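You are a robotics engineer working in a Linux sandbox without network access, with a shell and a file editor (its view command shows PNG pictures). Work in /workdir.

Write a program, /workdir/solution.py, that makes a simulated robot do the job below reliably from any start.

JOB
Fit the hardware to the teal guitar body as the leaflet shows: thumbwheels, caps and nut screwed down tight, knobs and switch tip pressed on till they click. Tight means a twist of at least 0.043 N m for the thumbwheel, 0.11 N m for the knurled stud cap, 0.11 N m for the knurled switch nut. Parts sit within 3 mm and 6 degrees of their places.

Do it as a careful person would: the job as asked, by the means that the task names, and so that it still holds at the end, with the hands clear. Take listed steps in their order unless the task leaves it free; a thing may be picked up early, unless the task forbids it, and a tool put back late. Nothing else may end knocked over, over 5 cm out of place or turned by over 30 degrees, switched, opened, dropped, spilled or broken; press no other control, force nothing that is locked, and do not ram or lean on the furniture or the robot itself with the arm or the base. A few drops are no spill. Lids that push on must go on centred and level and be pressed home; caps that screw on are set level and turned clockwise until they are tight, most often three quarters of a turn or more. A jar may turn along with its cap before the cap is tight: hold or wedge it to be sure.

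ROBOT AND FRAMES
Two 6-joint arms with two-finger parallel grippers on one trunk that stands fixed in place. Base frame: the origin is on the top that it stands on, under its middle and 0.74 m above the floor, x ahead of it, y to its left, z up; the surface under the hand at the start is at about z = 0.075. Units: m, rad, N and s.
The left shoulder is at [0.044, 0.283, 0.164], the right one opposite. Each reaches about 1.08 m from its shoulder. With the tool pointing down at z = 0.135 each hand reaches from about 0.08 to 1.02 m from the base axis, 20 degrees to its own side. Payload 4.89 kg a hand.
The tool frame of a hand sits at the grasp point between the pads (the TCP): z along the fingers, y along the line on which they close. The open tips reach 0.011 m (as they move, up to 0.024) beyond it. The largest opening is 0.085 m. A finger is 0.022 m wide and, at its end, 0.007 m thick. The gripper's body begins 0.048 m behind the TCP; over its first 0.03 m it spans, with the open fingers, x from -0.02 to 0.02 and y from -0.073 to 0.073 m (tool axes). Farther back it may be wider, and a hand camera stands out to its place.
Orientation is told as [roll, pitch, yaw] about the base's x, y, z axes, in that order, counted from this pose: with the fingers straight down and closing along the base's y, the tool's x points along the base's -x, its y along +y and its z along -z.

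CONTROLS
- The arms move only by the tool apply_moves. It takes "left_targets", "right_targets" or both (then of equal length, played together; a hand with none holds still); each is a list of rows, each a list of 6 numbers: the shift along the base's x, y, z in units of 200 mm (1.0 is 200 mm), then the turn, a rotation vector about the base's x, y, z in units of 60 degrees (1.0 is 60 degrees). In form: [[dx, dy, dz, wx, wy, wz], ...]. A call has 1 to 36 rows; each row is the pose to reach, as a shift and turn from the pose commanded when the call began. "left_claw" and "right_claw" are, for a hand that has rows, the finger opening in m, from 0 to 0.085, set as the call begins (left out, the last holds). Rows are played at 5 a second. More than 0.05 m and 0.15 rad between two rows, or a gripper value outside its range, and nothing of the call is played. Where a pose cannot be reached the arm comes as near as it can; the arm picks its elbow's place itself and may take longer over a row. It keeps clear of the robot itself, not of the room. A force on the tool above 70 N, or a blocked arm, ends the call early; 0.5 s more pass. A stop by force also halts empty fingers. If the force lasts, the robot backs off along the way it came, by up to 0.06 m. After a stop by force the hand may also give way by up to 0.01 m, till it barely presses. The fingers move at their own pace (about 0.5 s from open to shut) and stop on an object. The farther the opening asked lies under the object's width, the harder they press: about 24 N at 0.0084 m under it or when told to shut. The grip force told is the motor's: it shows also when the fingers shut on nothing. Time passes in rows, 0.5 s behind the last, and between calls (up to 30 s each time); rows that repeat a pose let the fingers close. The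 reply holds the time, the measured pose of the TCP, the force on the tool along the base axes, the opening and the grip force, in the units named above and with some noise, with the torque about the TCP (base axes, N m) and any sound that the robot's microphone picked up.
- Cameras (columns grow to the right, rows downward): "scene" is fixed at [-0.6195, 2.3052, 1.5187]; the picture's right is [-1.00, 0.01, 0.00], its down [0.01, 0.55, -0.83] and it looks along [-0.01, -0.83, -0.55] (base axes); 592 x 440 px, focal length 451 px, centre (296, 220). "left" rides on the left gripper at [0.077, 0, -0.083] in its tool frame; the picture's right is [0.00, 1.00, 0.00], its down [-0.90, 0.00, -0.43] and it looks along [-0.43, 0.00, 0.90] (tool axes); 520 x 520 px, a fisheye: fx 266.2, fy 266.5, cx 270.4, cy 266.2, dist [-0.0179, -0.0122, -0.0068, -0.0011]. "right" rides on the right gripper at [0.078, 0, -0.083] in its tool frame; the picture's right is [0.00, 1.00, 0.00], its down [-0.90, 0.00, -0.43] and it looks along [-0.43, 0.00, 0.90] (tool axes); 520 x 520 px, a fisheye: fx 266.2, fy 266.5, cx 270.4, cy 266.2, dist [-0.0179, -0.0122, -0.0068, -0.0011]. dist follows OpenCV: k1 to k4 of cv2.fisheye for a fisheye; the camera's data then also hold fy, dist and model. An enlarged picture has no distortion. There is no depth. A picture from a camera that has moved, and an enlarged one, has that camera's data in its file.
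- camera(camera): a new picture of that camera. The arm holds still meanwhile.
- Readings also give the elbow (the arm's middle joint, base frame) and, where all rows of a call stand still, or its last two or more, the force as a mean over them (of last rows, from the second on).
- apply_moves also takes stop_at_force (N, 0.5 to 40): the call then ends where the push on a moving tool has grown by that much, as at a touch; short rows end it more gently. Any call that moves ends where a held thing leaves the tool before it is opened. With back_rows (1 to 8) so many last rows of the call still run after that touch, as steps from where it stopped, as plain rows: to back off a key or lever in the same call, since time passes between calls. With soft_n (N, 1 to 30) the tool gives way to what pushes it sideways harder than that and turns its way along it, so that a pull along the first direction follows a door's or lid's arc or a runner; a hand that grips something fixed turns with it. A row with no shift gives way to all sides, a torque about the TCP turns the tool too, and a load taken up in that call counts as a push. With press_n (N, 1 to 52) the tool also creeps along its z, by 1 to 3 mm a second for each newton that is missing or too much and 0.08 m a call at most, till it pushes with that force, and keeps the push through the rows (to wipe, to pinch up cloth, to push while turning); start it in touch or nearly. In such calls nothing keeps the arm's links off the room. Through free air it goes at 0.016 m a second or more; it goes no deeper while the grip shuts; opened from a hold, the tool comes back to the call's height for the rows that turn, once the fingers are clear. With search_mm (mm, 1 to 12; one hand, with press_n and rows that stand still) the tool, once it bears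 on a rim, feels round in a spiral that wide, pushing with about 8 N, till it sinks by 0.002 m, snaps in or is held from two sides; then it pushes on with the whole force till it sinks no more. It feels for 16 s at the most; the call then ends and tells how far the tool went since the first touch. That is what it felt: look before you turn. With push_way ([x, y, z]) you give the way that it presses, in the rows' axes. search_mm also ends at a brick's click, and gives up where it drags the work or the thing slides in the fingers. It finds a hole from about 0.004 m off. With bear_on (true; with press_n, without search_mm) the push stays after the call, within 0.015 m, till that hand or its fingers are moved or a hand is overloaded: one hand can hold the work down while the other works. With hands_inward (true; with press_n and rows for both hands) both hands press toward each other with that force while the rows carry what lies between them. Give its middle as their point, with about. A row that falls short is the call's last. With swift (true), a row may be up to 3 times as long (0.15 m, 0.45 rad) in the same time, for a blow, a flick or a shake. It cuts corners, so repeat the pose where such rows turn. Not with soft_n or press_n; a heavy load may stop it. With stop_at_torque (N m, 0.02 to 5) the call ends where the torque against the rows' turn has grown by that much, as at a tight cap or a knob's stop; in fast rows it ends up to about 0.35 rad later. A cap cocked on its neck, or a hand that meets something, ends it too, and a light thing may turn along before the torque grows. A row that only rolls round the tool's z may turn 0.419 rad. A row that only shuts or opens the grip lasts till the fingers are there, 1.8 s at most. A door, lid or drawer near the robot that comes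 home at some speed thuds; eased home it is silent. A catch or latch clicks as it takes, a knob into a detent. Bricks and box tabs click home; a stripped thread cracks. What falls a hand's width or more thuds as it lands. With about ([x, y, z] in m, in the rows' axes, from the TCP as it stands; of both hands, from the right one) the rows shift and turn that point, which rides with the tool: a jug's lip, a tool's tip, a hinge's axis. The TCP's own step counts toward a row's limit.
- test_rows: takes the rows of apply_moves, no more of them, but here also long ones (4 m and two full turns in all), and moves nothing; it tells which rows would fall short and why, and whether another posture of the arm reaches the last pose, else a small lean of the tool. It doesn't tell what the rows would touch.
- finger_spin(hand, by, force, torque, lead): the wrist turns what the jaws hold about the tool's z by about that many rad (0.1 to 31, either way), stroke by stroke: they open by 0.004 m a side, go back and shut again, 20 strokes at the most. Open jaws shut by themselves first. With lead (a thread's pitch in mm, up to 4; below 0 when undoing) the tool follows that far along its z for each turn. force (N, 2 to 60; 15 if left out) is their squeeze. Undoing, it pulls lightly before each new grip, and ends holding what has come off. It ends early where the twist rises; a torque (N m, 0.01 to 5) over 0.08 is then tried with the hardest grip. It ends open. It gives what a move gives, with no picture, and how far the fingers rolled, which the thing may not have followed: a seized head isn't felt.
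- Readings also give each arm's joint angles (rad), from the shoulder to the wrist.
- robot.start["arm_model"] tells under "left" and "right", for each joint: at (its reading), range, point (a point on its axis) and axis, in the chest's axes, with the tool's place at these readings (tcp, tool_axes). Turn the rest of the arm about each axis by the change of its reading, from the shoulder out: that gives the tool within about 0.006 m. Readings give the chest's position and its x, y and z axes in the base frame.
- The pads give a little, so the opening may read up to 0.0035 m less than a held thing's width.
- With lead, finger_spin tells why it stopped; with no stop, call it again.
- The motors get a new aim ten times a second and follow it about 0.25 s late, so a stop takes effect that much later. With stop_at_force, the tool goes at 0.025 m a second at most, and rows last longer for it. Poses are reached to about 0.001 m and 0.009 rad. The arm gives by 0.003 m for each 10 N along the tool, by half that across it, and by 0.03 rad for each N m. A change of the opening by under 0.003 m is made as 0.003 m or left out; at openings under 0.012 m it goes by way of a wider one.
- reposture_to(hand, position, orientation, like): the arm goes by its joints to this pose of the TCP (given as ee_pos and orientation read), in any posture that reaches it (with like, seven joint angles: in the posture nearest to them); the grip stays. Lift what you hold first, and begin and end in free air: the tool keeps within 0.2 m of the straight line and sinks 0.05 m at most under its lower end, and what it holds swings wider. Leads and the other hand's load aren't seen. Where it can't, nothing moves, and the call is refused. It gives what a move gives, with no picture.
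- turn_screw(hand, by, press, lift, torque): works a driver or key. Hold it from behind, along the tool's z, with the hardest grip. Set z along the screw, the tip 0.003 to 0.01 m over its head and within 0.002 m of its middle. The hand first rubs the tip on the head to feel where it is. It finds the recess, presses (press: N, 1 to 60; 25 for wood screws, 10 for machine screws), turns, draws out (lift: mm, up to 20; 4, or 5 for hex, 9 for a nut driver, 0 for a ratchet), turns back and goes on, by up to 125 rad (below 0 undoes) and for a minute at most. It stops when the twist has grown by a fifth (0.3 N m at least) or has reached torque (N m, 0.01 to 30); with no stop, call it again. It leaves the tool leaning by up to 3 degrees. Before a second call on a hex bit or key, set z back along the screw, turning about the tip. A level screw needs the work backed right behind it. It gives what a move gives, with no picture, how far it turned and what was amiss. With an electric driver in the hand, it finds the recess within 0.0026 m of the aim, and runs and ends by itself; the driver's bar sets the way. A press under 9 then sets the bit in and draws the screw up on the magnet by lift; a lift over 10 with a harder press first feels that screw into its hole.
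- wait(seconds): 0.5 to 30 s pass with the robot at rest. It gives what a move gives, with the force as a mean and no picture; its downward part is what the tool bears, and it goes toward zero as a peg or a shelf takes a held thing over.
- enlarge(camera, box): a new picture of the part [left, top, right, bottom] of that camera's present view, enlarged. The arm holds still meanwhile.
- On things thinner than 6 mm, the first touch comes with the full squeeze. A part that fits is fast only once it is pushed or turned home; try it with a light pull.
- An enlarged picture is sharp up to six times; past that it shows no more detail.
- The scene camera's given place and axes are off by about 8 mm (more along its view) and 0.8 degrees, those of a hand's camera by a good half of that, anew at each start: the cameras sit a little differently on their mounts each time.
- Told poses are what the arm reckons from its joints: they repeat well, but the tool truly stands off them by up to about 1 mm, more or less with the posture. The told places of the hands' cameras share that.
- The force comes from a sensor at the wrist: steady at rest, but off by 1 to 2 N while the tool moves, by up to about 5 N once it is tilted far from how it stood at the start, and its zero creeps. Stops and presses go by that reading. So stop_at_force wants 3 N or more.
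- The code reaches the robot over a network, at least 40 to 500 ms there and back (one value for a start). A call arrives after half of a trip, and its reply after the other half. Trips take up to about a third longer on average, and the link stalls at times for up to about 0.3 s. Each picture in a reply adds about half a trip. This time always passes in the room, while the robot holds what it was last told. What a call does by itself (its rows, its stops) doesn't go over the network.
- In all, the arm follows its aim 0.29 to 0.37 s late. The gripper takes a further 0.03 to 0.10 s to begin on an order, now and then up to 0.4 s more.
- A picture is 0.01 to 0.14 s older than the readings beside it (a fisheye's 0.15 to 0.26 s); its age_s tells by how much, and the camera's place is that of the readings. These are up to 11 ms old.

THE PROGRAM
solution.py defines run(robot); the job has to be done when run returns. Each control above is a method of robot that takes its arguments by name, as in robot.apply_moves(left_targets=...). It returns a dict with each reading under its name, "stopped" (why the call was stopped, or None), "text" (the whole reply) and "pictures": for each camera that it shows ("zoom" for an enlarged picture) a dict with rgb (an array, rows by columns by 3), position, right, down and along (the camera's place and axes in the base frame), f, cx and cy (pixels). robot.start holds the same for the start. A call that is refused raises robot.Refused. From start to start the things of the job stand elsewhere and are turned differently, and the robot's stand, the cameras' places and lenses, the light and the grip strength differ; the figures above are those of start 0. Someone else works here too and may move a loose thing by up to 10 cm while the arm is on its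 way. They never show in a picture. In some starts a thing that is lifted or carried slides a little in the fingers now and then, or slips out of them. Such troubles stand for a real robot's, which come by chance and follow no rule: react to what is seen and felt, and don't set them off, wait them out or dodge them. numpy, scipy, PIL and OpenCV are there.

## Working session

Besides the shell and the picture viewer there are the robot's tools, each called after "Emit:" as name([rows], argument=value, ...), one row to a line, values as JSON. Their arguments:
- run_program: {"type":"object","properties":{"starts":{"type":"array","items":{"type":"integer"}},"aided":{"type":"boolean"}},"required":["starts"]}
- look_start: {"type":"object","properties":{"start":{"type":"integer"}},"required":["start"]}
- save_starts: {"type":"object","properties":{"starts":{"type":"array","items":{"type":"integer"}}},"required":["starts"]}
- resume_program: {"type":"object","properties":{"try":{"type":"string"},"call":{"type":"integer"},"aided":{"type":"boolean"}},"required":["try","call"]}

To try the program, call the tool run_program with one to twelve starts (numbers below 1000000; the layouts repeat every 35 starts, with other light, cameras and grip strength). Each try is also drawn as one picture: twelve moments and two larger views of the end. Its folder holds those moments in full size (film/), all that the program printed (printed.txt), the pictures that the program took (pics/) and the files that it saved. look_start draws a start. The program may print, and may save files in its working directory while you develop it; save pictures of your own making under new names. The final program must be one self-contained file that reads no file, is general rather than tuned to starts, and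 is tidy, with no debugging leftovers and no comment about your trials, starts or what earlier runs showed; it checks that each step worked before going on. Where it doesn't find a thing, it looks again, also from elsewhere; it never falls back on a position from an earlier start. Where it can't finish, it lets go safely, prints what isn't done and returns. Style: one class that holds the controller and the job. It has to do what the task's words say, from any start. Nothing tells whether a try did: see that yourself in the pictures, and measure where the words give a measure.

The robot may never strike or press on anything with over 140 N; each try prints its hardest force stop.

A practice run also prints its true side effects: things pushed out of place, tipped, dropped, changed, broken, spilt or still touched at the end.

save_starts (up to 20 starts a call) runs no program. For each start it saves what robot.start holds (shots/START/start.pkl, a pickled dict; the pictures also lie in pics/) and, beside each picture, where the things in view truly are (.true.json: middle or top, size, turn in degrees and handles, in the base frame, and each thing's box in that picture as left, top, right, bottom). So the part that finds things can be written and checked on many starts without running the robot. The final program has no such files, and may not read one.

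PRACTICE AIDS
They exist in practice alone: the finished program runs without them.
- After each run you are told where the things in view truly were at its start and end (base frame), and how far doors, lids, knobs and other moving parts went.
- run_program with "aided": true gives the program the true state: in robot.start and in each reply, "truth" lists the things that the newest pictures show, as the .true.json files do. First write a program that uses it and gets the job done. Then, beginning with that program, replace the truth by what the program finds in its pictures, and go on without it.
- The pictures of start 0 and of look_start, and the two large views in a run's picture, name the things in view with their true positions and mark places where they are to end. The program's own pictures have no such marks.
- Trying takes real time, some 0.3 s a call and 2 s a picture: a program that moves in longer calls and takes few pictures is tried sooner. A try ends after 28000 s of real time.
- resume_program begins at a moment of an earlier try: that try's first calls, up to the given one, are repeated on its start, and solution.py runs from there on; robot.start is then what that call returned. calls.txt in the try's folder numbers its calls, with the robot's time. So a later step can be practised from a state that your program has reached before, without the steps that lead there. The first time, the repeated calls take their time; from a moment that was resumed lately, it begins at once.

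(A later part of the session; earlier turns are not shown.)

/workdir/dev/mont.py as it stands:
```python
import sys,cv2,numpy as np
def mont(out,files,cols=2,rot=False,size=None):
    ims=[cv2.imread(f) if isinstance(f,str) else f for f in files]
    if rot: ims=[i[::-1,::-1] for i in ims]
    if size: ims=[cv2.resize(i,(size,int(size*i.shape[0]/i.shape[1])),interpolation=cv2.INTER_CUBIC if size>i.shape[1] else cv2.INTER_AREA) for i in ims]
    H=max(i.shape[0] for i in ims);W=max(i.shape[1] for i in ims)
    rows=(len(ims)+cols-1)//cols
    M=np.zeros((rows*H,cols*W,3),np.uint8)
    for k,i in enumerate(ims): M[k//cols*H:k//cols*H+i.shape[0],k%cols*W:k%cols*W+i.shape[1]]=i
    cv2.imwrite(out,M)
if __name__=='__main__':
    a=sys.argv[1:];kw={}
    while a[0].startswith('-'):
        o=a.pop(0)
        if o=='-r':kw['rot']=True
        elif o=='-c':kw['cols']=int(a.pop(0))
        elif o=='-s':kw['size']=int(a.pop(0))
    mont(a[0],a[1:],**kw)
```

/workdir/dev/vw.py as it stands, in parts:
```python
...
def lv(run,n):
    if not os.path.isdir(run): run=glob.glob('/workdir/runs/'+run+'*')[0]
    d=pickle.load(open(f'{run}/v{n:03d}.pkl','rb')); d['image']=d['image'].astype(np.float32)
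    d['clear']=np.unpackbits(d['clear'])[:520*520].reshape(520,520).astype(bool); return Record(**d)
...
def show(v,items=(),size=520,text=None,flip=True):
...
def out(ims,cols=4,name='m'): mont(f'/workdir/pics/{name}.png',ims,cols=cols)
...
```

```bash
cd /workdir && cat dev/devbase.py dev/e_fall.py dev/build.sh && cat dev/ed.py dev/vw.py
```

```text
import pickle, time, base64, traceback
np.set_printoptions(precision=2,suppress=True,linewidth=200)
_log=open('log.txt','w')
def log(*a): print(*a,file=_log,flush=True)
def mm(p): return np.round(np.array(p)*1000,1)
def ps(P): return '%s r%s'%(mm(P[:3,3]),np.round(np.degrees(Rotation.from_matrix(P[:3,:3]).as_euler('xyz')),1))
def st(s): return '%s y%.2f t%.2f'%(mm(s[:3]),s[3],s[4])
_print=print
def print(*a,**k):
    if 'file' in k: return _print(*a,**k)
    log('>>>',*a); _print(*a)
class Spy:
    def __init__(s,r): s.r=r; s.last=None; s.calls=0; s.tests=0; s.start=r.start; s.Refused=r.Refused; s.fails=[]
    def __getattr__(s,k):
        f=getattr(s.r,k)
        def g(**kw):
            s.calls+=1; s.last=f(**kw)
            if k=='test_rows':
                s.tests+=1
                if 'every row' not in s.last['text']: s.fails.append(s.last['text'][:260])
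            return s.last
        return g
_best=best_fit; Q=[]
def best_fit(*a):
    r=_best(*a); Q.append(r); return r
class Dev(GuitarFitter):
    tag=''; count=0; saved=None; skip=()
    def __init__(self,robot):
        spy=Spy(robot)
        if self.saved:
            d=pickle.loads(base64.b64decode(self.saved)); spy.start=dict(robot.start,pictures=d['lens'],arm_model={h:dict(point=[[d['base'][h].real,d['base'][h].imag]]) for h in HANDS})
        super().__init__(spy)
        if self.saved:
            for k in ('mount','aim','body','shelf','kit','board','working'): setattr(self,k,d[k])
            self.loose=[Record(shape=[x for x in SHAPES[k[0]] if x.rest==k[1]][0],pose=p,score=s,leaning=False) for k,p,s in d['loose']]
            for s,(a,b) in zip(self.steps,d['steps']): s.on,s.done=a,b
            spy.calls=d['calls']
    def snap(self,name):
        d={k:getattr(self,k) for k in ('mount','aim','body','shelf','kit','board','working','base')}
        d.update(lens={h:{k:v for k,v in l.items() if k!='rgb'} for h,l in self.lens.items()},loose=[((t.shape.name,t.shape.rest),t.pose,t.score) for t in self.loose],steps=[(s.on,s.done) for s in self.steps],calls=self.robot.calls)
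        pickle.dump(d,open('snap_%s.pkl'%name,'wb'))
    def get_ready(self):
        if not self.saved: super().get_ready()
    def enlarge(self,hand,box):
        v=super().enlarge(hand,box); Dev.count+=1; v.n=Dev.count
        d=dict(v.__dict__); d['image']=np.round(v.image).astype(np.uint8); d['hand']=hand; d['gap']=self.gap(hand); d['tag']=self.tag; d['truth']=self.robot.last.get('truth'); d['clear']=np.packbits(v.clear)
        d['body']=self.body; d['held']=self.load.held if self.load else None
        pickle.dump(d,open('v%03d.pkl'%Dev.count,'wb')); return v
    def say(self,hand,what=''):
        s=self.state
        extra=[l for l in s['text'].split('\n') if l and not l.startswith(('head pan','left_','right_','time','chest','left joints','right joints'))]
        log('   ',what,'c%d t%.0f'%(self.robot.calls,s['time']),mm(s[hand+'_ee_pos']),np.array(s[hand+'_orientation']).round(3).tolist(),'F',s[hand+'_wrist_force'],'Tz',s[hand+'_ft_torque'][2],'gap %.1f'%(self.gap(hand)*1000),'g%.0f'%s[hand+'_grasp_force'],'|',' '.join(extra).replace('the force on the tool changed by as much as was asked; the commanded pose now lies on the row\'s line, as far along as the tool got','force')[:400])
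    def play(self,hand,stances,claw=None,**o):
        try: super().play(hand,stances,claw,**o)
        finally:
            t=self.state['text']
            if o or claw==0 or self.state['stopped'] or 'heard' in t or 'out of reach' in t: self.say(hand,'%s%s goal %s'%(o or '',' shut' if claw==0 else '',mm(stances[-1][:3])))
    def lose_load(self):
        self.say(self.load.hand,'LOST'); super().lose_load()
    def spin(self,hand,*a):
        r=super().spin(hand,*a); self.say(hand,'spin %.1f tq %.3f f%d'%(a[0],a[2],a[3])); return r
    def calibrate(self,hand):
        self.tag='cal'; q=super().calibrate(hand); log('cal',hand,'%.2f'%q); return q
    def scan(self,hand,y):
        self.tag='scan'; return super().scan(hand,y)
    def peer(self,hand,*a):
        self.tag='peer'; r=super().peer(hand,*a); log('  peer',hand,a,'v%d'%Dev.count if r else 'NONE'); return r
    def go(self,hand,options,but=None):
        n=self.robot.tests; self.robot.fails=[]; t0=time.process_time(); o=super().go(hand,options,but)
        if len(options)>1 or not o: log('  go',hand,st(o.stances[-1])+' gap %.0f room %.1f'%(o.gap*1000,1000*self.room(hand,o.stances,o.gap,self.obstacles(but)).min()) if o else 'NONE','tests',self.robot.tests-n,'cpu %.1f'%(time.process_time()-t0),self.robot.fails[:1] or '')
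        return o
    def find_body(self,views):
        r=super().find_body(views); log('body',r,ps(Q[-1][0]),'q%.2f'%Q[-1][1]); return r
    def take_stock(self,views,thorough):
        super().take_stock(views,thorough); log('stock v%d shelf'%Dev.count,self.shelf,'kit',self.kit,'board',None if self.board is None else mm(self.board[:2,3]))
        log('   ','; '.join('%s%s %s %.2f'%(t.shape.name,'' if t.shape.rest=='upright' else '/'+t.shape.rest,mm(t.pose[:3,3]).astype(int),t.score) for t in self.loose))
    def sight(self,hand,thing):
        self.tag='sight '+thing.shape.name; b=thing.pose; del Q[:]; r=super().sight(hand,thing); log('  sight v%d'%Dev.count,thing.shape.name,thing.shape.rest+'*'*thing.leaning,r,ps(thing.pose),'d',mm((thing.pose-b)[:2,3]),'q',['%.2f'%q[1] for q in Q]); return r
    def locate(self,hand,step):
        self.tag='site '+step.name; b=self.site(step); del Q[:]; n=Dev.count+1
        try: super().locate(hand,step)
        finally: log('  site v%d'%n,ps(self.site(step)),'d',mm((self.site(step)-b)[:2,3]),'coarse',mm((Q[0][0]-b)[:2,3]),'q%.2f'%Q[0][1])
    def measure_load(self,*a):
        self.tag='held '+self.load.shape.name; h,q=super().measure_load(*a); d=inverse(self.load.held)@h; log('  held v%d'%Dev.count,mm(h[:3,3]),'d',ps(d),'q%.2f'%q); return h,q
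    def gauge(self,hand,step,force=4):
        r=super().gauge(hand,step,force); log('  gauge %s %dN'%(step.name,force),'foot %.1f%s'%(r*1000,'c' if self.clicked else '')); return r
    def recentre(self,hand,step,foot):
        self.tag='recentre '+step.name; b=self.body; del Q[:]; super().recentre(hand,step,foot); log('  recentre v%d'%Dev.count,mm((self.body-b)[:2,3]),'q%.2f'%Q[-1][1])
    def put_down(self):
        log('  put_down'); super().put_down()
    def carry_out(self,step):
        k=self.steps.index(step)
        if k in self.skip: return
        self.snap('%02d'%k if not step.done else 'f%02d'%k); log('== STEP',k,step.name,'call',self.robot.calls,'t%.0f'%self.state['time']); super().carry_out(step)
def run(robot):
    try: Dev(robot).run()
    except Exception: log(traceback.format_exc()); raise
def truth(g,name,w):
    T=[t for t in g.robot.last.get('truth',[]) if name in t['name']]
    return min(T,key=lambda t:abs(complex(*t['centre'][:2])-w)) if T else None
_sight=Dev.sight; _seat=Dev.seat
def sight(self,hand,thing):
    if getattr(self,'blind',0): return True
    r=_sight(self,hand,thing); t=pickle.load(open('v%03d.pkl'%Dev.count,'rb'))['truth'] or []
    t=[u for u in t if thing.shape.name in u['name']]; t.sort(key=lambda u:abs(complex(*u['centre'][:2])-spot(thing.pose)))
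    if t: log('     truth',t[0]['centre'],'tilt',t[0]['tilt'],'yaw',t[0]['yaw'])
    return r
Dev.sight=sight
def seat(g,step):
    mode,g.mode=g.mode,None; h=g.load.hand
    if mode=='flip':
        g.put_down(); t=g.loose[-1]; t.shape=SHAPES[step.name][2]; g.blind=1
        try:
            for _ in range(5):
                g.take(t); h=g.load.hand; g.put_down(); t=g.loose[-1]
                if t.shape.rest=='upright': break
        finally: g.blind=0
        g.loose.remove(t); g.fallen.add(step.name); log('SABOTAGE flip done'); g.look_around(h,spot(t.pose)); raise Trouble('flipped')
    if mode=='roll':
        o=g.go(h,[o for w,c in g.free_spots() for o in g.settings(w,0,c-.0) if abs(wrap(o.stances[-1][3]))<.3]); s=g.stance(h); s[2]=.075; g.follow(h,[s])
        ax=forward(s[3])*(-1.3 if s[1]<g.body[1,3] else 1.3)/(np.pi/3); R=[[0,0,0,*(ax*k/10)] for k in range(1,11)]
        g.robot.apply_moves(**{h+'_targets':R}); g.robot.apply_moves(**{h+'_targets':[[0,0,-.1,0,0,0]]*2})
        g.robot.apply_moves(**{h+'_targets':[[0]*6]*3,h+'_claw':g.load.span+.006})
        b=np.cross(ax/np.linalg.norm(ax),UP)*np.sin(1.3)+UP*np.cos(1.3)
        g.robot.apply_moves(**{h+'_targets':[[*(b*.125),0,0,0],[*(b*.25),0,0,0],[*(b*.25+UP*.2),0,0,0]]})
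        g.state=g.robot.apply_moves(**{h+'_targets':[[0,0,0,*(-ax*k/10)] for k in range(1,11)]}); g.aim[h]=g.tool(h)
        log('SABOTAGE roll done'); g.lose_load()
    if mode=='top':
        s=g.stance(h); w=spot(g.site(step))+complex(*g.chance.uniform(-.035,.035,2))
        g.follow(h,[np.r_[s[:2],.115,s[3:]],np.array([w.real,w.imag,.115,s[3]*.3,s[4]])]); log('SABOTAGE top'); g.lose_load()
    if step.name=='saddle bridge':
        g.put_down(); step.on=False; raise StopIteration
    _seat(g,step)
Dev.seat=seat
def run(robot):
    g=Dev(robot); g.get_ready(); g.survey(); n=int(abs(robot.start['left_ee_pos'][1])*1e4); g.chance=np.random.default_rng(n); A=['flip','roll'][::1-2*(n%2)]
    try:
        for k,mode in ((2,A[0]),(3,A[1]),(6,A[0]),(7,A[1]),(8,'flip'),(9,'top')):
            g.mode=mode
            try: g.carry_out(g.steps[k])
            except StopIteration: pass
            except (Trouble,LookupError) as e: log('FAILED',e); g.load and g.put_down()
    except Exception: log(traceback.format_exc())
    g.withdraw()
#!/bin/bash
# build.sh [experiment] : joins src/*.py (and the dev wrapper + experiment) into solution.py
cd /workdir
cat src/*.py > dev/sol.py
if [ -n "$1" ]; then cat dev/sol.py dev/devbase.py "$1" > solution.py; else cp dev/sol.py solution.py; fi
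python3 -m py_compile solution.py
def sub(f,a,b):
    f='/workdir/'+f; t=open(f).read(); assert t.count(a)==1,(f,t.count(a),a); open(f,'w').write(t.replace(a,b))
def span(f,a,b,new):
    f='/workdir/'+f; t=open(f).read(); i=t.index(a); j=t.index(b,i+1) if b else len(t); open(f,'w').write(t[:i]+new+t[j:])
G,P,V,C,F,J=['src/'+n for n in ('10_geometry.py','20_parts.py','30_vision.py','50_control.py','60_find.py','70_job.py')]
import sys,glob,pickle,os; sys.path.insert(0,'/workdir/dev')
from sol import *
from mont import mont
np.set_printoptions(precision=2,suppress=True,linewidth=200)
def last(k=1): return sorted(glob.glob('/workdir/runs/*'))[-k]
def lv(run,n):
    if not os.path.isdir(run): run=glob.glob('/workdir/runs/'+run+'*')[0]
    d=pickle.load(open(f'{run}/v{n:03d}.pkl','rb')); d['image']=d['image'].astype(np.float32)
    d['clear']=np.unpackbits(d['clear'])[:520*520].reshape(520,520).astype(bool); return Record(**d)
def views(run):
    if not os.path.isdir(run): run=glob.glob('/workdir/runs/'+run+'*')[0]
    return [lv(run,int(f[-7:-4])) for f in sorted(glob.glob(run+'/v[0-9][0-9][0-9].pkl'))]
def show(v,items=(),size=520,text=None,flip=True):
    k=size/520; im=cv2.resize(v.image[:,:,::-1].astype(np.uint8),(size,size),interpolation=cv2.INTER_CUBIC if k>1 else cv2.INTER_AREA)
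    for it in items:
        pose,model=it[:2]; col=it[2] if len(it)>2 else (0,0,255)
        e=model(carry(inverse(pose),v.pose[:3,3])) if callable(model) else model
        for u in project(v,carry(pose,e[:,:3])):
            if np.abs(u).max()<2000: cv2.circle(im,tuple(int(round(((a+.5)*k-.5)*16)) for a in u),18,col,-1,cv2.LINE_AA,4)
    im=(im[::-1,::-1] if flip else im).copy()
    cv2.putText(im,text if text is not None else f'{getattr(v,"n","")} {getattr(v,"tag","")}',(4,16),0,0.5,(0,255,255),1,cv2.LINE_AA)
    return im
def out(ims,cols=4,name='m'): mont(f'/workdir/pics/{name}.png',ims,cols=cols)
def ortho(v,pose,z,half,ppm=8,grid=5):
    n=int(2*half*ppm); a=(np.arange(n)-(n-1)/2)/ppm
    X,Y=np.meshgrid(a,-a); P=np.stack([X,Y,np.full_like(X,z)],-1)*MM
    im=sample(v.image,project(v,carry(pose,P)))[:,:,::-1].astype(np.uint8).copy()
    if grid:
        for g in np.arange(-(half//grid)*grid,half+1,grid):
            for h in np.arange(-(half//grid)*grid,half+1,grid):
                cv2.circle(im,(int(round(g*ppm+(n-1)/2)),int(round(h*ppm+(n-1)/2))),2 if g==0 or h==0 else 1,(0,0,255),-1)
    return im
def mosaic(V,z=0,ppm=.6,x=(0.02,.72),y=(-.56,.82)):
    xs=np.arange(x[1],x[0],-MM/ppm); ys=np.arange(y[1],y[0],-MM/ppm); Y,X=np.meshgrid(ys,xs); P=np.stack([X,Y,np.full_like(X,z)],-1)
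    im=np.zeros(X.shape+(3,),np.float32); best=np.full(X.shape,1e9)
    for v in V:
        px=project(v,P); d=np.where(in_picture(v,px),np.hypot(X-v.pose[0,3],Y-v.pose[1,3]),1e9); m=d<best
        im[m]=sample(v.image,px)[m]; best=np.minimum(best,d)
    return im[:,:,::-1].astype(np.uint8).copy(),(lambda p:(int((y[1]-p[1])*1000*ppm),int((x[1]-p[0])*1000*ppm)))
```

```bash
cd /workdir && cat dev/f3.py; cat dev/d1.py; ls runs/028_start9 | head -20; grep -c "" runs/028_start*/log.txt
```

```text
from d1 import *
from t1 import mk
import time,sol
def setup(d):
    L=open(d.run+'/log.txt').read(); m=re.search(r'stock v\d+ shelf (\S+) kit (\[.*?\]|None) board \[(.*?)\]',L)
    g=mk(); v=lv(d.run,d.a); g.body=v.body; g.shelf=float(m[1]); g.kit=None if m[2]=='None' else np.array(m[2][1:-1].split(),float); return g
def work(k):
    d=D[k]; g=setup(d); V=[lv(d.run,n) for n in range(d.a,d.b)]; g.fallen.add(d.name); c=complex(*d.t['centre'][:2]); t0=time.time()
    T=[t for v in V for t in v.truth]
    allc=[]; od=sol.distinct
    def spy(things,w): allc.extend(things); return od(things,w)
    sol.distinct=spy; g.take_stock(V,True); sol.distinct=od
    A=sorted([t for t in allc if t.shape.name==d.name],key=lambda t:t.shape.least-t.score)
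    def tag(t):
        if abs(spot(t.pose)-c)<.016: return '+'
        u=min(T,key=lambda u:abs(complex(*u['centre'][:2])-spot(t.pose)))
        if abs(complex(*u['centre'][:2])-spot(t.pose))<.016: return '=' if d.name in u['name'] else '('+u['name'][:3]+u['name'].split()[-1][:3]+')'
        return '-(%d,%d)'%tuple(t.pose[:2,3]*1000)
    s='%2d %-13s t%3d | '%(k,d.name,d.t['tilt'])+' '.join('%s%s%.2f%s'%('#'*(t in g.loose),t.shape.rest[0],t.score,tag(t)) for t in [t for t in A if tag(t)!='='][:6])
    hit=[t for t in A if tag(t)=='+']
    if hit:
        t=([h for h in hit if h in g.loose] or hit)[0]; v=lv(d.run,d.b); g.look=lambda *a:v; ok=g.sight('left',t)
        s+='\n        -> %s %s%s dc %s pitch %.0f %.0fs'%(ok,t.shape.rest,'*'*t.leaning,np.round((carry(t.pose,UP*t.shape.height/2)-d.t['centre'])*1000),np.degrees(t.pose[2,1]),time.time()-t0)
    return s
if __name__=='__main__':
    from multiprocessing import Pool
    cv2.setNumThreads(1)
    K=[int(a) for a in sys.argv[1:]] or [k for k,d in enumerate(D) if d.t['tilt']>2 or 'ring' not in d.name]
    for s in Pool(2).imap(work,K): print(s,flush=True)
from vw import *
import re,ast
D=[]
for run in sorted(glob.glob('/workdir/runs/027_*')):
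    for l in open(run+'/log.txt'):
        m=re.match(r"DROP (.*) v(\d+)-(\d+) at .* truth (\{.*\}) found",l)
        if m: D.append(Record(run=run,name=m[1],a=int(m[2]),b=int(m[3]),t=ast.literal_eval(m[4])))
if __name__=='__main__':
    ims=[]
    for k,d in enumerate(D):
        if d.t['tilt']>2:
            v=lv(d.run,d.b); ims.append(show(v,size=390,text='%d %s t%d'%(k,d.name,d.t['tilt'])))
    print(len(ims)); out(ims[:12],4,'m'); out(ims[12:],4,'m2')
calls.txt
film
film.png
log.txt
pics
printed.txt
snap_02.pkl
snap_03.pkl
snap_06.pkl
snap_07.pkl
snap_08.pkl
snap_09.pkl
solution.py
v001.pkl
v002.pkl
v003.pkl
v004.pkl
v005.pkl
v006.pkl
v007.pkl
runs/028_start12/log.txt:531
runs/028_start17/log.txt:593
runs/028_start6/log.txt:187
runs/028_start9/log.txt:1482
```

```bash
cd /workdir && for s in 9 12; do echo "--- $s"; sed -n "/== STEP 9/,\$p" runs/028_start$s/log.txt | grep -E "STEP|SABOT|sight|truth|shut|>>>|put_down|FAILED|NONE|stock|ring" | cut -c1-230 | head -40; done
```

```text
--- 9
== STEP 9 pickup ring call 2603 t5075
  sight v449 pickup ring upright True [383.5 374.2   0. ] r[  0.    0.  100.6] d [0.6 0.1] q ['0.99', '0.65', '0.25', '0.37', '0.98', '0.98']
     truth [0.383, 0.374, 0.004] tilt 0 yaw -79.0
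  sight v450 pickup ring upright True [383.7 374.1   0. ] r[  0.    0.  100.6] d [ 0.2 -0. ] q ['0.98', '0.25', '0.98']
     truth [0.383, 0.374, 0.004] tilt 0 yaw -79.0
     shut goal [383.7 374.1  22. ] c2615 t5095 [384.4 375.4  22.3] [-0.004, 0.002, 0.192] F [0.2, 0.1, -0.3] Tz -0.04 gap 46.1 g27 | 
SABOTAGE top
stock v453 shelf 0.6269161195650971 kit [ 0.29 -0.38] board [ 540.6 -308.2]
    pickup ring/flipped [450 -49  42] 0.74; saddle bridge/aside [448  45  42] 0.72; tailpiece/aside [512 435   0] 0.67; switch plate [ 505 -282   17] 0.94; gold knob [ 112 -215    0] 0.91; gold knob [ 172 -311    0] 0.87; black kn
>>> Trying again: the pickup ring slipped out of the fingers.
  go right NONE tests 1 cpu 1.1 
  go right NONE tests 0 cpu 0.5 
  go left NONE tests 0 cpu 1.0 
  go left NONE tests 0 cpu 0.5 
stock v455 shelf 0.6269161195650971 kit [ 0.29 -0.38] board [ 540.6 -308.2]
    saddle bridge/aside [447  45  42] 0.74; tailpiece/aside [512 435   0] 0.67; switch plate [ 505 -282   17] 0.94; gold knob [ 113 -215    0] 0.90; gold knob [ 172 -311    0] 0.87; black knob [ 262 -349    0] 0.84; black knob [ 1
>>> Trying again: there is no way to take the pickup ring.
  go right NONE tests 0 cpu 0.2 
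  go right NONE tests 0 cpu 0.6 
  go left NONE tests 1 cpu 0.2 
  go left NONE tests 0 cpu 0.6 
stock v457 shelf 0.6269161195650971 kit [ 0.29 -0.38] board [ 540.6 -308.2]
    saddle bridge/aside [449  44  42] 0.75; tailpiece/aside [512 435   0] 0.67; pickup ring/flipped [452 -48  42] 0.65; switch plate [ 505 -282   17] 0.94; gold knob [ 112 -216    0] 0.90; gold knob [ 172 -311    0] 0.87; black kn
>>> Trying again: there is no way to take the pickup ring.
  go right NONE tests 0 cpu 1.2 
  go right NONE tests 0 cpu 0.6 
  go left NONE tests 1 cpu 1.1 
  go left NONE tests 0 cpu 0.6 
stock v459 shelf 0.6269161195650971 kit [ 0.29 -0.38] board [ 540.6 -308.2]
    saddle bridge/aside [448  46  42] 0.74; tailpiece/aside [512 435   0] 0.67; switch plate [ 505 -282   17] 0.94; gold knob [ 112 -215    0] 0.90; gold knob [ 172 -311    0] 0.87; black knob [ 262 -349    0] 0.84; black knob [ 1
>>> Trying again: there is no way to take the pickup ring.
  go right NONE tests 0 cpu 0.2 
  go right NONE tests 0 cpu 0.7 
  go left NONE tests 1 cpu 0.2 
  go left NONE tests 0 cpu 0.7 
stock v461 shelf 0.6269161195650971 kit [ 0.29 -0.38] board [ 540.6 -308.2]
    saddle bridge/aside [448  47  42] 0.75; tailpiece/aside [512 435   0] 0.67; switch plate [ 505 -282   17] 0.94; gold knob [ 113 -215    0] 0.91; gold knob [ 172 -311    0] 0.87; black knob [ 165 -131    0] 0.85; black knob [ 2
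>>> Trying again: there is no way to take the pickup ring.
  sight v462 pickup ring lying* True [438.6 -33.8  42. ] r[ -16.9    0.  -179.7] d [ 4.9 16.3] q ['0.43', '0.45', '0.53', '0.68', '0.43', '0.43']
     truth [0.451, -0.049, 0.053] tilt 18 yaw -83.0
--- 12
== STEP 9 pickup ring call 832 t1720
  sight v123 pickup ring flipped True [454.4 421.7   0. ] r[  0.    0.  127.2] d [-0.5 -0.3] q ['0.78', '0.56', '0.22', '0.35', '0.99', '0.93']
     truth [0.455, 0.422, 0.004] tilt 180 yaw -53.0
  sight v124 pickup ring flipped True [454.4 421.8   0. ] r[  0.    0.  127.3] d [-0.   0.2] q ['0.78', '0.23', '0.99']
     truth [0.455, 0.422, 0.004] tilt 180 yaw -53.0
     shut goal [454.4 421.8  22.2] c850 t1744 [454.6 421.5  22.1] [0.003, 0.0, 0.66] F [-0.2, -0.4, 1.0] Tz 0.02 gap 45.9 g27 | 
  put_down
  sight v126 pickup ring flipped True [430.7 396.4   0. ] r[ 0.   0.  37.6] d [0.7 0.1] q ['0.78', '0.18', '1.00']
     truth [0.431, 0.396, 0.004] tilt 180 yaw -142.0
     shut goal [424.  405.2  20.9] c869 t1787 [424.4 405.2  21.4] [0.018, 1.047, 2.237] F [-1.6, 2.0, 1.9] Tz -0.07 gap 45.9 g26 | 
  put_down
  sight v128 pickup ring lying True [405.9 446.8   0. ] r[  0.    0.  -22.4] d [0.9 0.5] q ['0.38', '0.99', '0.42']
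     truth [0.406, 0.447, 0.045] tilt 90 yaw 158.0
     shut goal [413.3 465.   57.2] c887 t1826 [414.1 465.2  56.9] [0.016, 1.05, 1.19] F [-0.5, 2.7, 2.4] Tz 0.15 gap 45.9 g26 | 
  put_down
  sight v130 pickup ring upright True [430.4 421.3   0. ] r[  0.    0.  -52.1] d [ 0.4 -0.1] q ['0.99', '0.23', '0.98']
     truth [0.431, 0.422, 0.004] tilt 0 yaw 128.0
     shut goal [430.4 421.3  22. ] c906 t1862 [430.6 421.7  21.9] [0.005, -0.002, 0.667] F [-0.1, -0.5, 1.6] Tz 0.01 gap 45.9 g27 | 
SABOTAGE top
stock v133 shelf 0.6261028020102752 kit [ 0.29 -0.38] board [ 543.9 -259.2]
    pickup ring/flipped [456 -56  42] 0.71; saddle bridge/aside [528 469   0] 0.61; gold knob [ 259 -203    0] 0.94; switch plate [ 516 -227   17] 0.95; black knob [ 324 -280    0] 0.91; black knob [ 190 -258    0] 0.83; gold knob
>>> Trying again: the pickup ring slipped out of the fingers.
  go right NONE tests 1 cpu 0.8 
  go right NONE tests 0 cpu 0.4 
  go left NONE tests 0 cpu 0.7 
  go left NONE tests 0 cpu 0.4 
stock v135 shelf 0.6261028020102752 kit [ 0.29 -0.38] board [ 543.9 -259.2]
    saddle bridge/aside [449  47  42] 0.76; gold knob [ 260 -205    0] 0.93; switch plate [ 516 -227   17] 0.95; black knob [ 324 -280    0] 0.91; gold knob [ 146 -129    0] 0.84; black knob [ 190 -258    0] 0.83; stud cap [192 -5
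>>> Trying again: there is no way to take the pickup ring.
  go right NONE tests 0 cpu 0.2 
  go right NONE tests 0 cpu 0.5 
  go left NONE tests 1 cpu 0.2 
  go left NONE tests 0 cpu 0.4 
stock v137 shelf 0.6261028020102752 kit [ 0.29 -0.38] board [ 543.9 -259.2]
    saddle bridge/aside [449  47  42] 0.78; pickup ring/flipped [457 -56  42] 0.62; gold knob [ 146 -129    0] 0.94; gold knob [ 260 -204    0] 0.93; black knob [ 324 -280    0] 0.91; switch plate [ 516 -227   17] 0.93; black knob
>>> Trying again: there is no way to take the pickup ring.
  go right NONE tests 0 cpu 0.7 
  go right NONE tests 0 cpu 0.4 
  go left NONE tests 1 cpu 0.7 
  go left NONE tests 0 cpu 0.4 
```

```bash
cd /workdir && sed -n "/== STEP 2/,/== STEP 3/p" runs/028_start9/log.txt | grep -E "STEP|SABOT|sight|truth|shut|>>>|put_down|FAILED|NONE" | cut -c1-200 | head -50
```

```text
== STEP 2 tailpiece call 63 t73
  sight v17 tailpiece upright True [120.1 130.5   0. ] r[0. 0. 0.] d [ 1.1 -1.3] q ['0.96']
     truth [0.12, 0.131, 0.008] tilt 0 yaw 0.0
     shut goal [120.1 130.5  27.2] c75 t111 [119.9 130.4  27.3] [0.002, -0.002, -1.571] F [-0.2, -0.1, 0.4] Tz 0.0 gap 18.0 g28 | 
  put_down
     shut goal [180.  170.9  24.9] c92 t142 [180.8 170.2  24.5] [0.002, -0.004, -0.527] F [0.0, -0.1, 0.7] Tz 0.01 gap 18.0 g28 | 
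  put_down
     shut goal [186.1 160.6  22.3] c116 t188 [186.5 159.9  22.6] [-0.002, 1.049, -1.037] F [1.9, -1.5, 2.8] Tz 0.1 gap 18.0 g28 | 
  put_down
     shut goal [220.9 180.4  64.6] c133 t227 [221.  180.1  64.2] [-0.005, 1.053, 0.534] F [3.1, 2.7, 1.3] Tz 0.12 gap 18.0 g28 | 
  put_down
SABOTAGE flip done
>>> Trying again: flipped.
  sight v24 tailpiece flipped True [230.8 195.5   0. ] r[  0.    0.  120.9] d [2.9 0.6] q ['0.74', '0.93', '0.43', '0.60', '1.00', '0.99', '0.53', '0.51']
     truth [0.231, 0.195, 0.008] tilt 180 yaw -59.0
  sight v25 tailpiece flipped True [230.8 195.6   0. ] r[  0.    0.  120.8] d [0.  0.1] q ['0.70', '0.45', '0.99', '0.53']
     truth [0.231, 0.195, 0.008] tilt 180 yaw -59.0
     shut goal [230.8 195.6  24.9] c164 t292 [231. 195.  25.] [0.005, 0.002, 0.536] F [-0.2, -0.3, 0.5] Tz 0.0 gap 18.0 g28 | 
  put_down
  sight v27 tailpiece flipped True [205.7 170.9   0. ] r[  0.    0.  -29.1] d [0.7 0. ] q ['0.73', '0.38', '1.00', '0.54']
     truth [0.206, 0.171, 0.008] tilt 180 yaw 151.0
     shut goal [211.6 181.4  22.3] c189 t338 [212.2 181.2  22.6] [0.0, 1.052, 1.061] F [1.8, 3.1, 0.1] Tz 0.05 gap 18.0 g28 | 
  put_down
  sight v29 tailpiece lying True [202.4 168.6   0. ] r[  0.    0.  120.7] d [-2.6 -2.3] q ['0.64', '1.00', '0.65', '0.56']
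     truth [0.206, 0.17, 0.051] tilt 90 yaw 121.0
  sight v30 tailpiece lying True [206.1 170.5   0. ] r[  0.    0.  -60.8] d [3.7 1.9] q ['0.50', '1.00', '0.56', '0.50']
     truth [0.206, 0.17, 0.051] tilt 90 yaw 121.0
  sight v31 tailpiece lying True [201.9 168.4   0. ] r[  0.    0.  119.9] d [-4.2 -2. ] q ['0.69', '1.00', '0.65', '0.58']
     truth [0.206, 0.17, 0.051] tilt 90 yaw 121.0
  sight v32 tailpiece lying True [206.2 170.3   0. ] r[  0.    0.  -60.5] d [4.3 1.8] q ['0.50', '1.00', '0.57', '0.50']
     truth [0.206, 0.17, 0.051] tilt 90 yaw 121.0
  sight v33 tailpiece lying True [202.1 168.3   0. ] r[  0.    0.  120.2] d [-4.1 -1.9] q ['0.70', '1.00', '0.68', '0.59']
     truth [0.206, 0.17, 0.051] tilt 90 yaw 121.0
  sight v34 tailpiece lying True [206.1 170.1   0. ] r[  0.    0.  -61.5] d [4.  1.8] q ['0.51', '1.00', '0.56', '0.49']
     truth [0.206, 0.17, 0.051] tilt 90 yaw 121.0
  sight v35 tailpiece lying True [202.3 168.2   0. ] r[  0.    0.  119.8] d [-3.8 -1.9] q ['0.67', '1.00', '0.68', '0.59']
     truth [0.206, 0.17, 0.051] tilt 90 yaw 121.0
  sight v36 tailpiece lying True [206.2 170.2   0. ] r[  0.    0.  -61.1] d [3.9 2. ] q ['0.51', '1.00', '0.60', '0.51']
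     truth [0.206, 0.17, 0.051] tilt 90 yaw 121.0
  sight v37 tailpiece lying True [201.9 168.8   0. ] r[  0.    0.  118.3] d [-4.2 -1.4] q ['0.68', '1.00', '0.71', '0.56']
     truth [0.206, 0.17, 0.051] tilt 90 yaw 121.0
  sight v38 tailpiece lying True [202.2 168.3   0. ] r[  0.    0.  120.4] d [ 0.3 -0.5] q ['0.60', '0.96', '0.72', '0.61']
     truth [0.206, 0.17, 0.051] tilt 90 yaw 121.0
     shut goal [211.4 173.7  66.7] c247 t449 [211.8 174.   66.7] [0.002, 0.9, 0.53] F [1.2, -1.4, 0.2] Tz -0.21 gap 18.0 g28 | 
  put_down
  sight v40 tailpiece lying True [ 277.6 -150.9    0. ] r[ 0.   0.  30.9] d [-2.4  3.2] q ['0.47', '0.99', '0.53', '0.48']
     truth [0.277, -0.151, 0.051] tilt 90 yaw -150.0
  sight v41 tailpiece lying True [ 277.4 -150.6    0. ] r[ 0.   0.  29.8] d [-0.2  0.2] q ['0.49', '1.00', '0.57', '0.52']
     truth [0.277, -0.151, 0.051] tilt 90 yaw -150.0
     shut goal [ 277.4 -150.6   67.2] c271 t501 [ 277.9 -150.3   67.3] [0.002, 0.0, 2.089] F [-0.2, -0.4, -0.4] Tz 0.0 gap 18.0 g28 | 
```

```bash
cd /workdir/dev && ./build.sh dev/none.py; cat > q1.py <<'E'
from vw import *
ims=[]
for run,n in (('028_start9',29),('028_start9',30),('028_start9',40),('028_start9',462)):
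    v=lv(run,n); ims.append(show(v,size=520))
out(ims,4)
E
python3 q1.py
```

```text
(no output)
```

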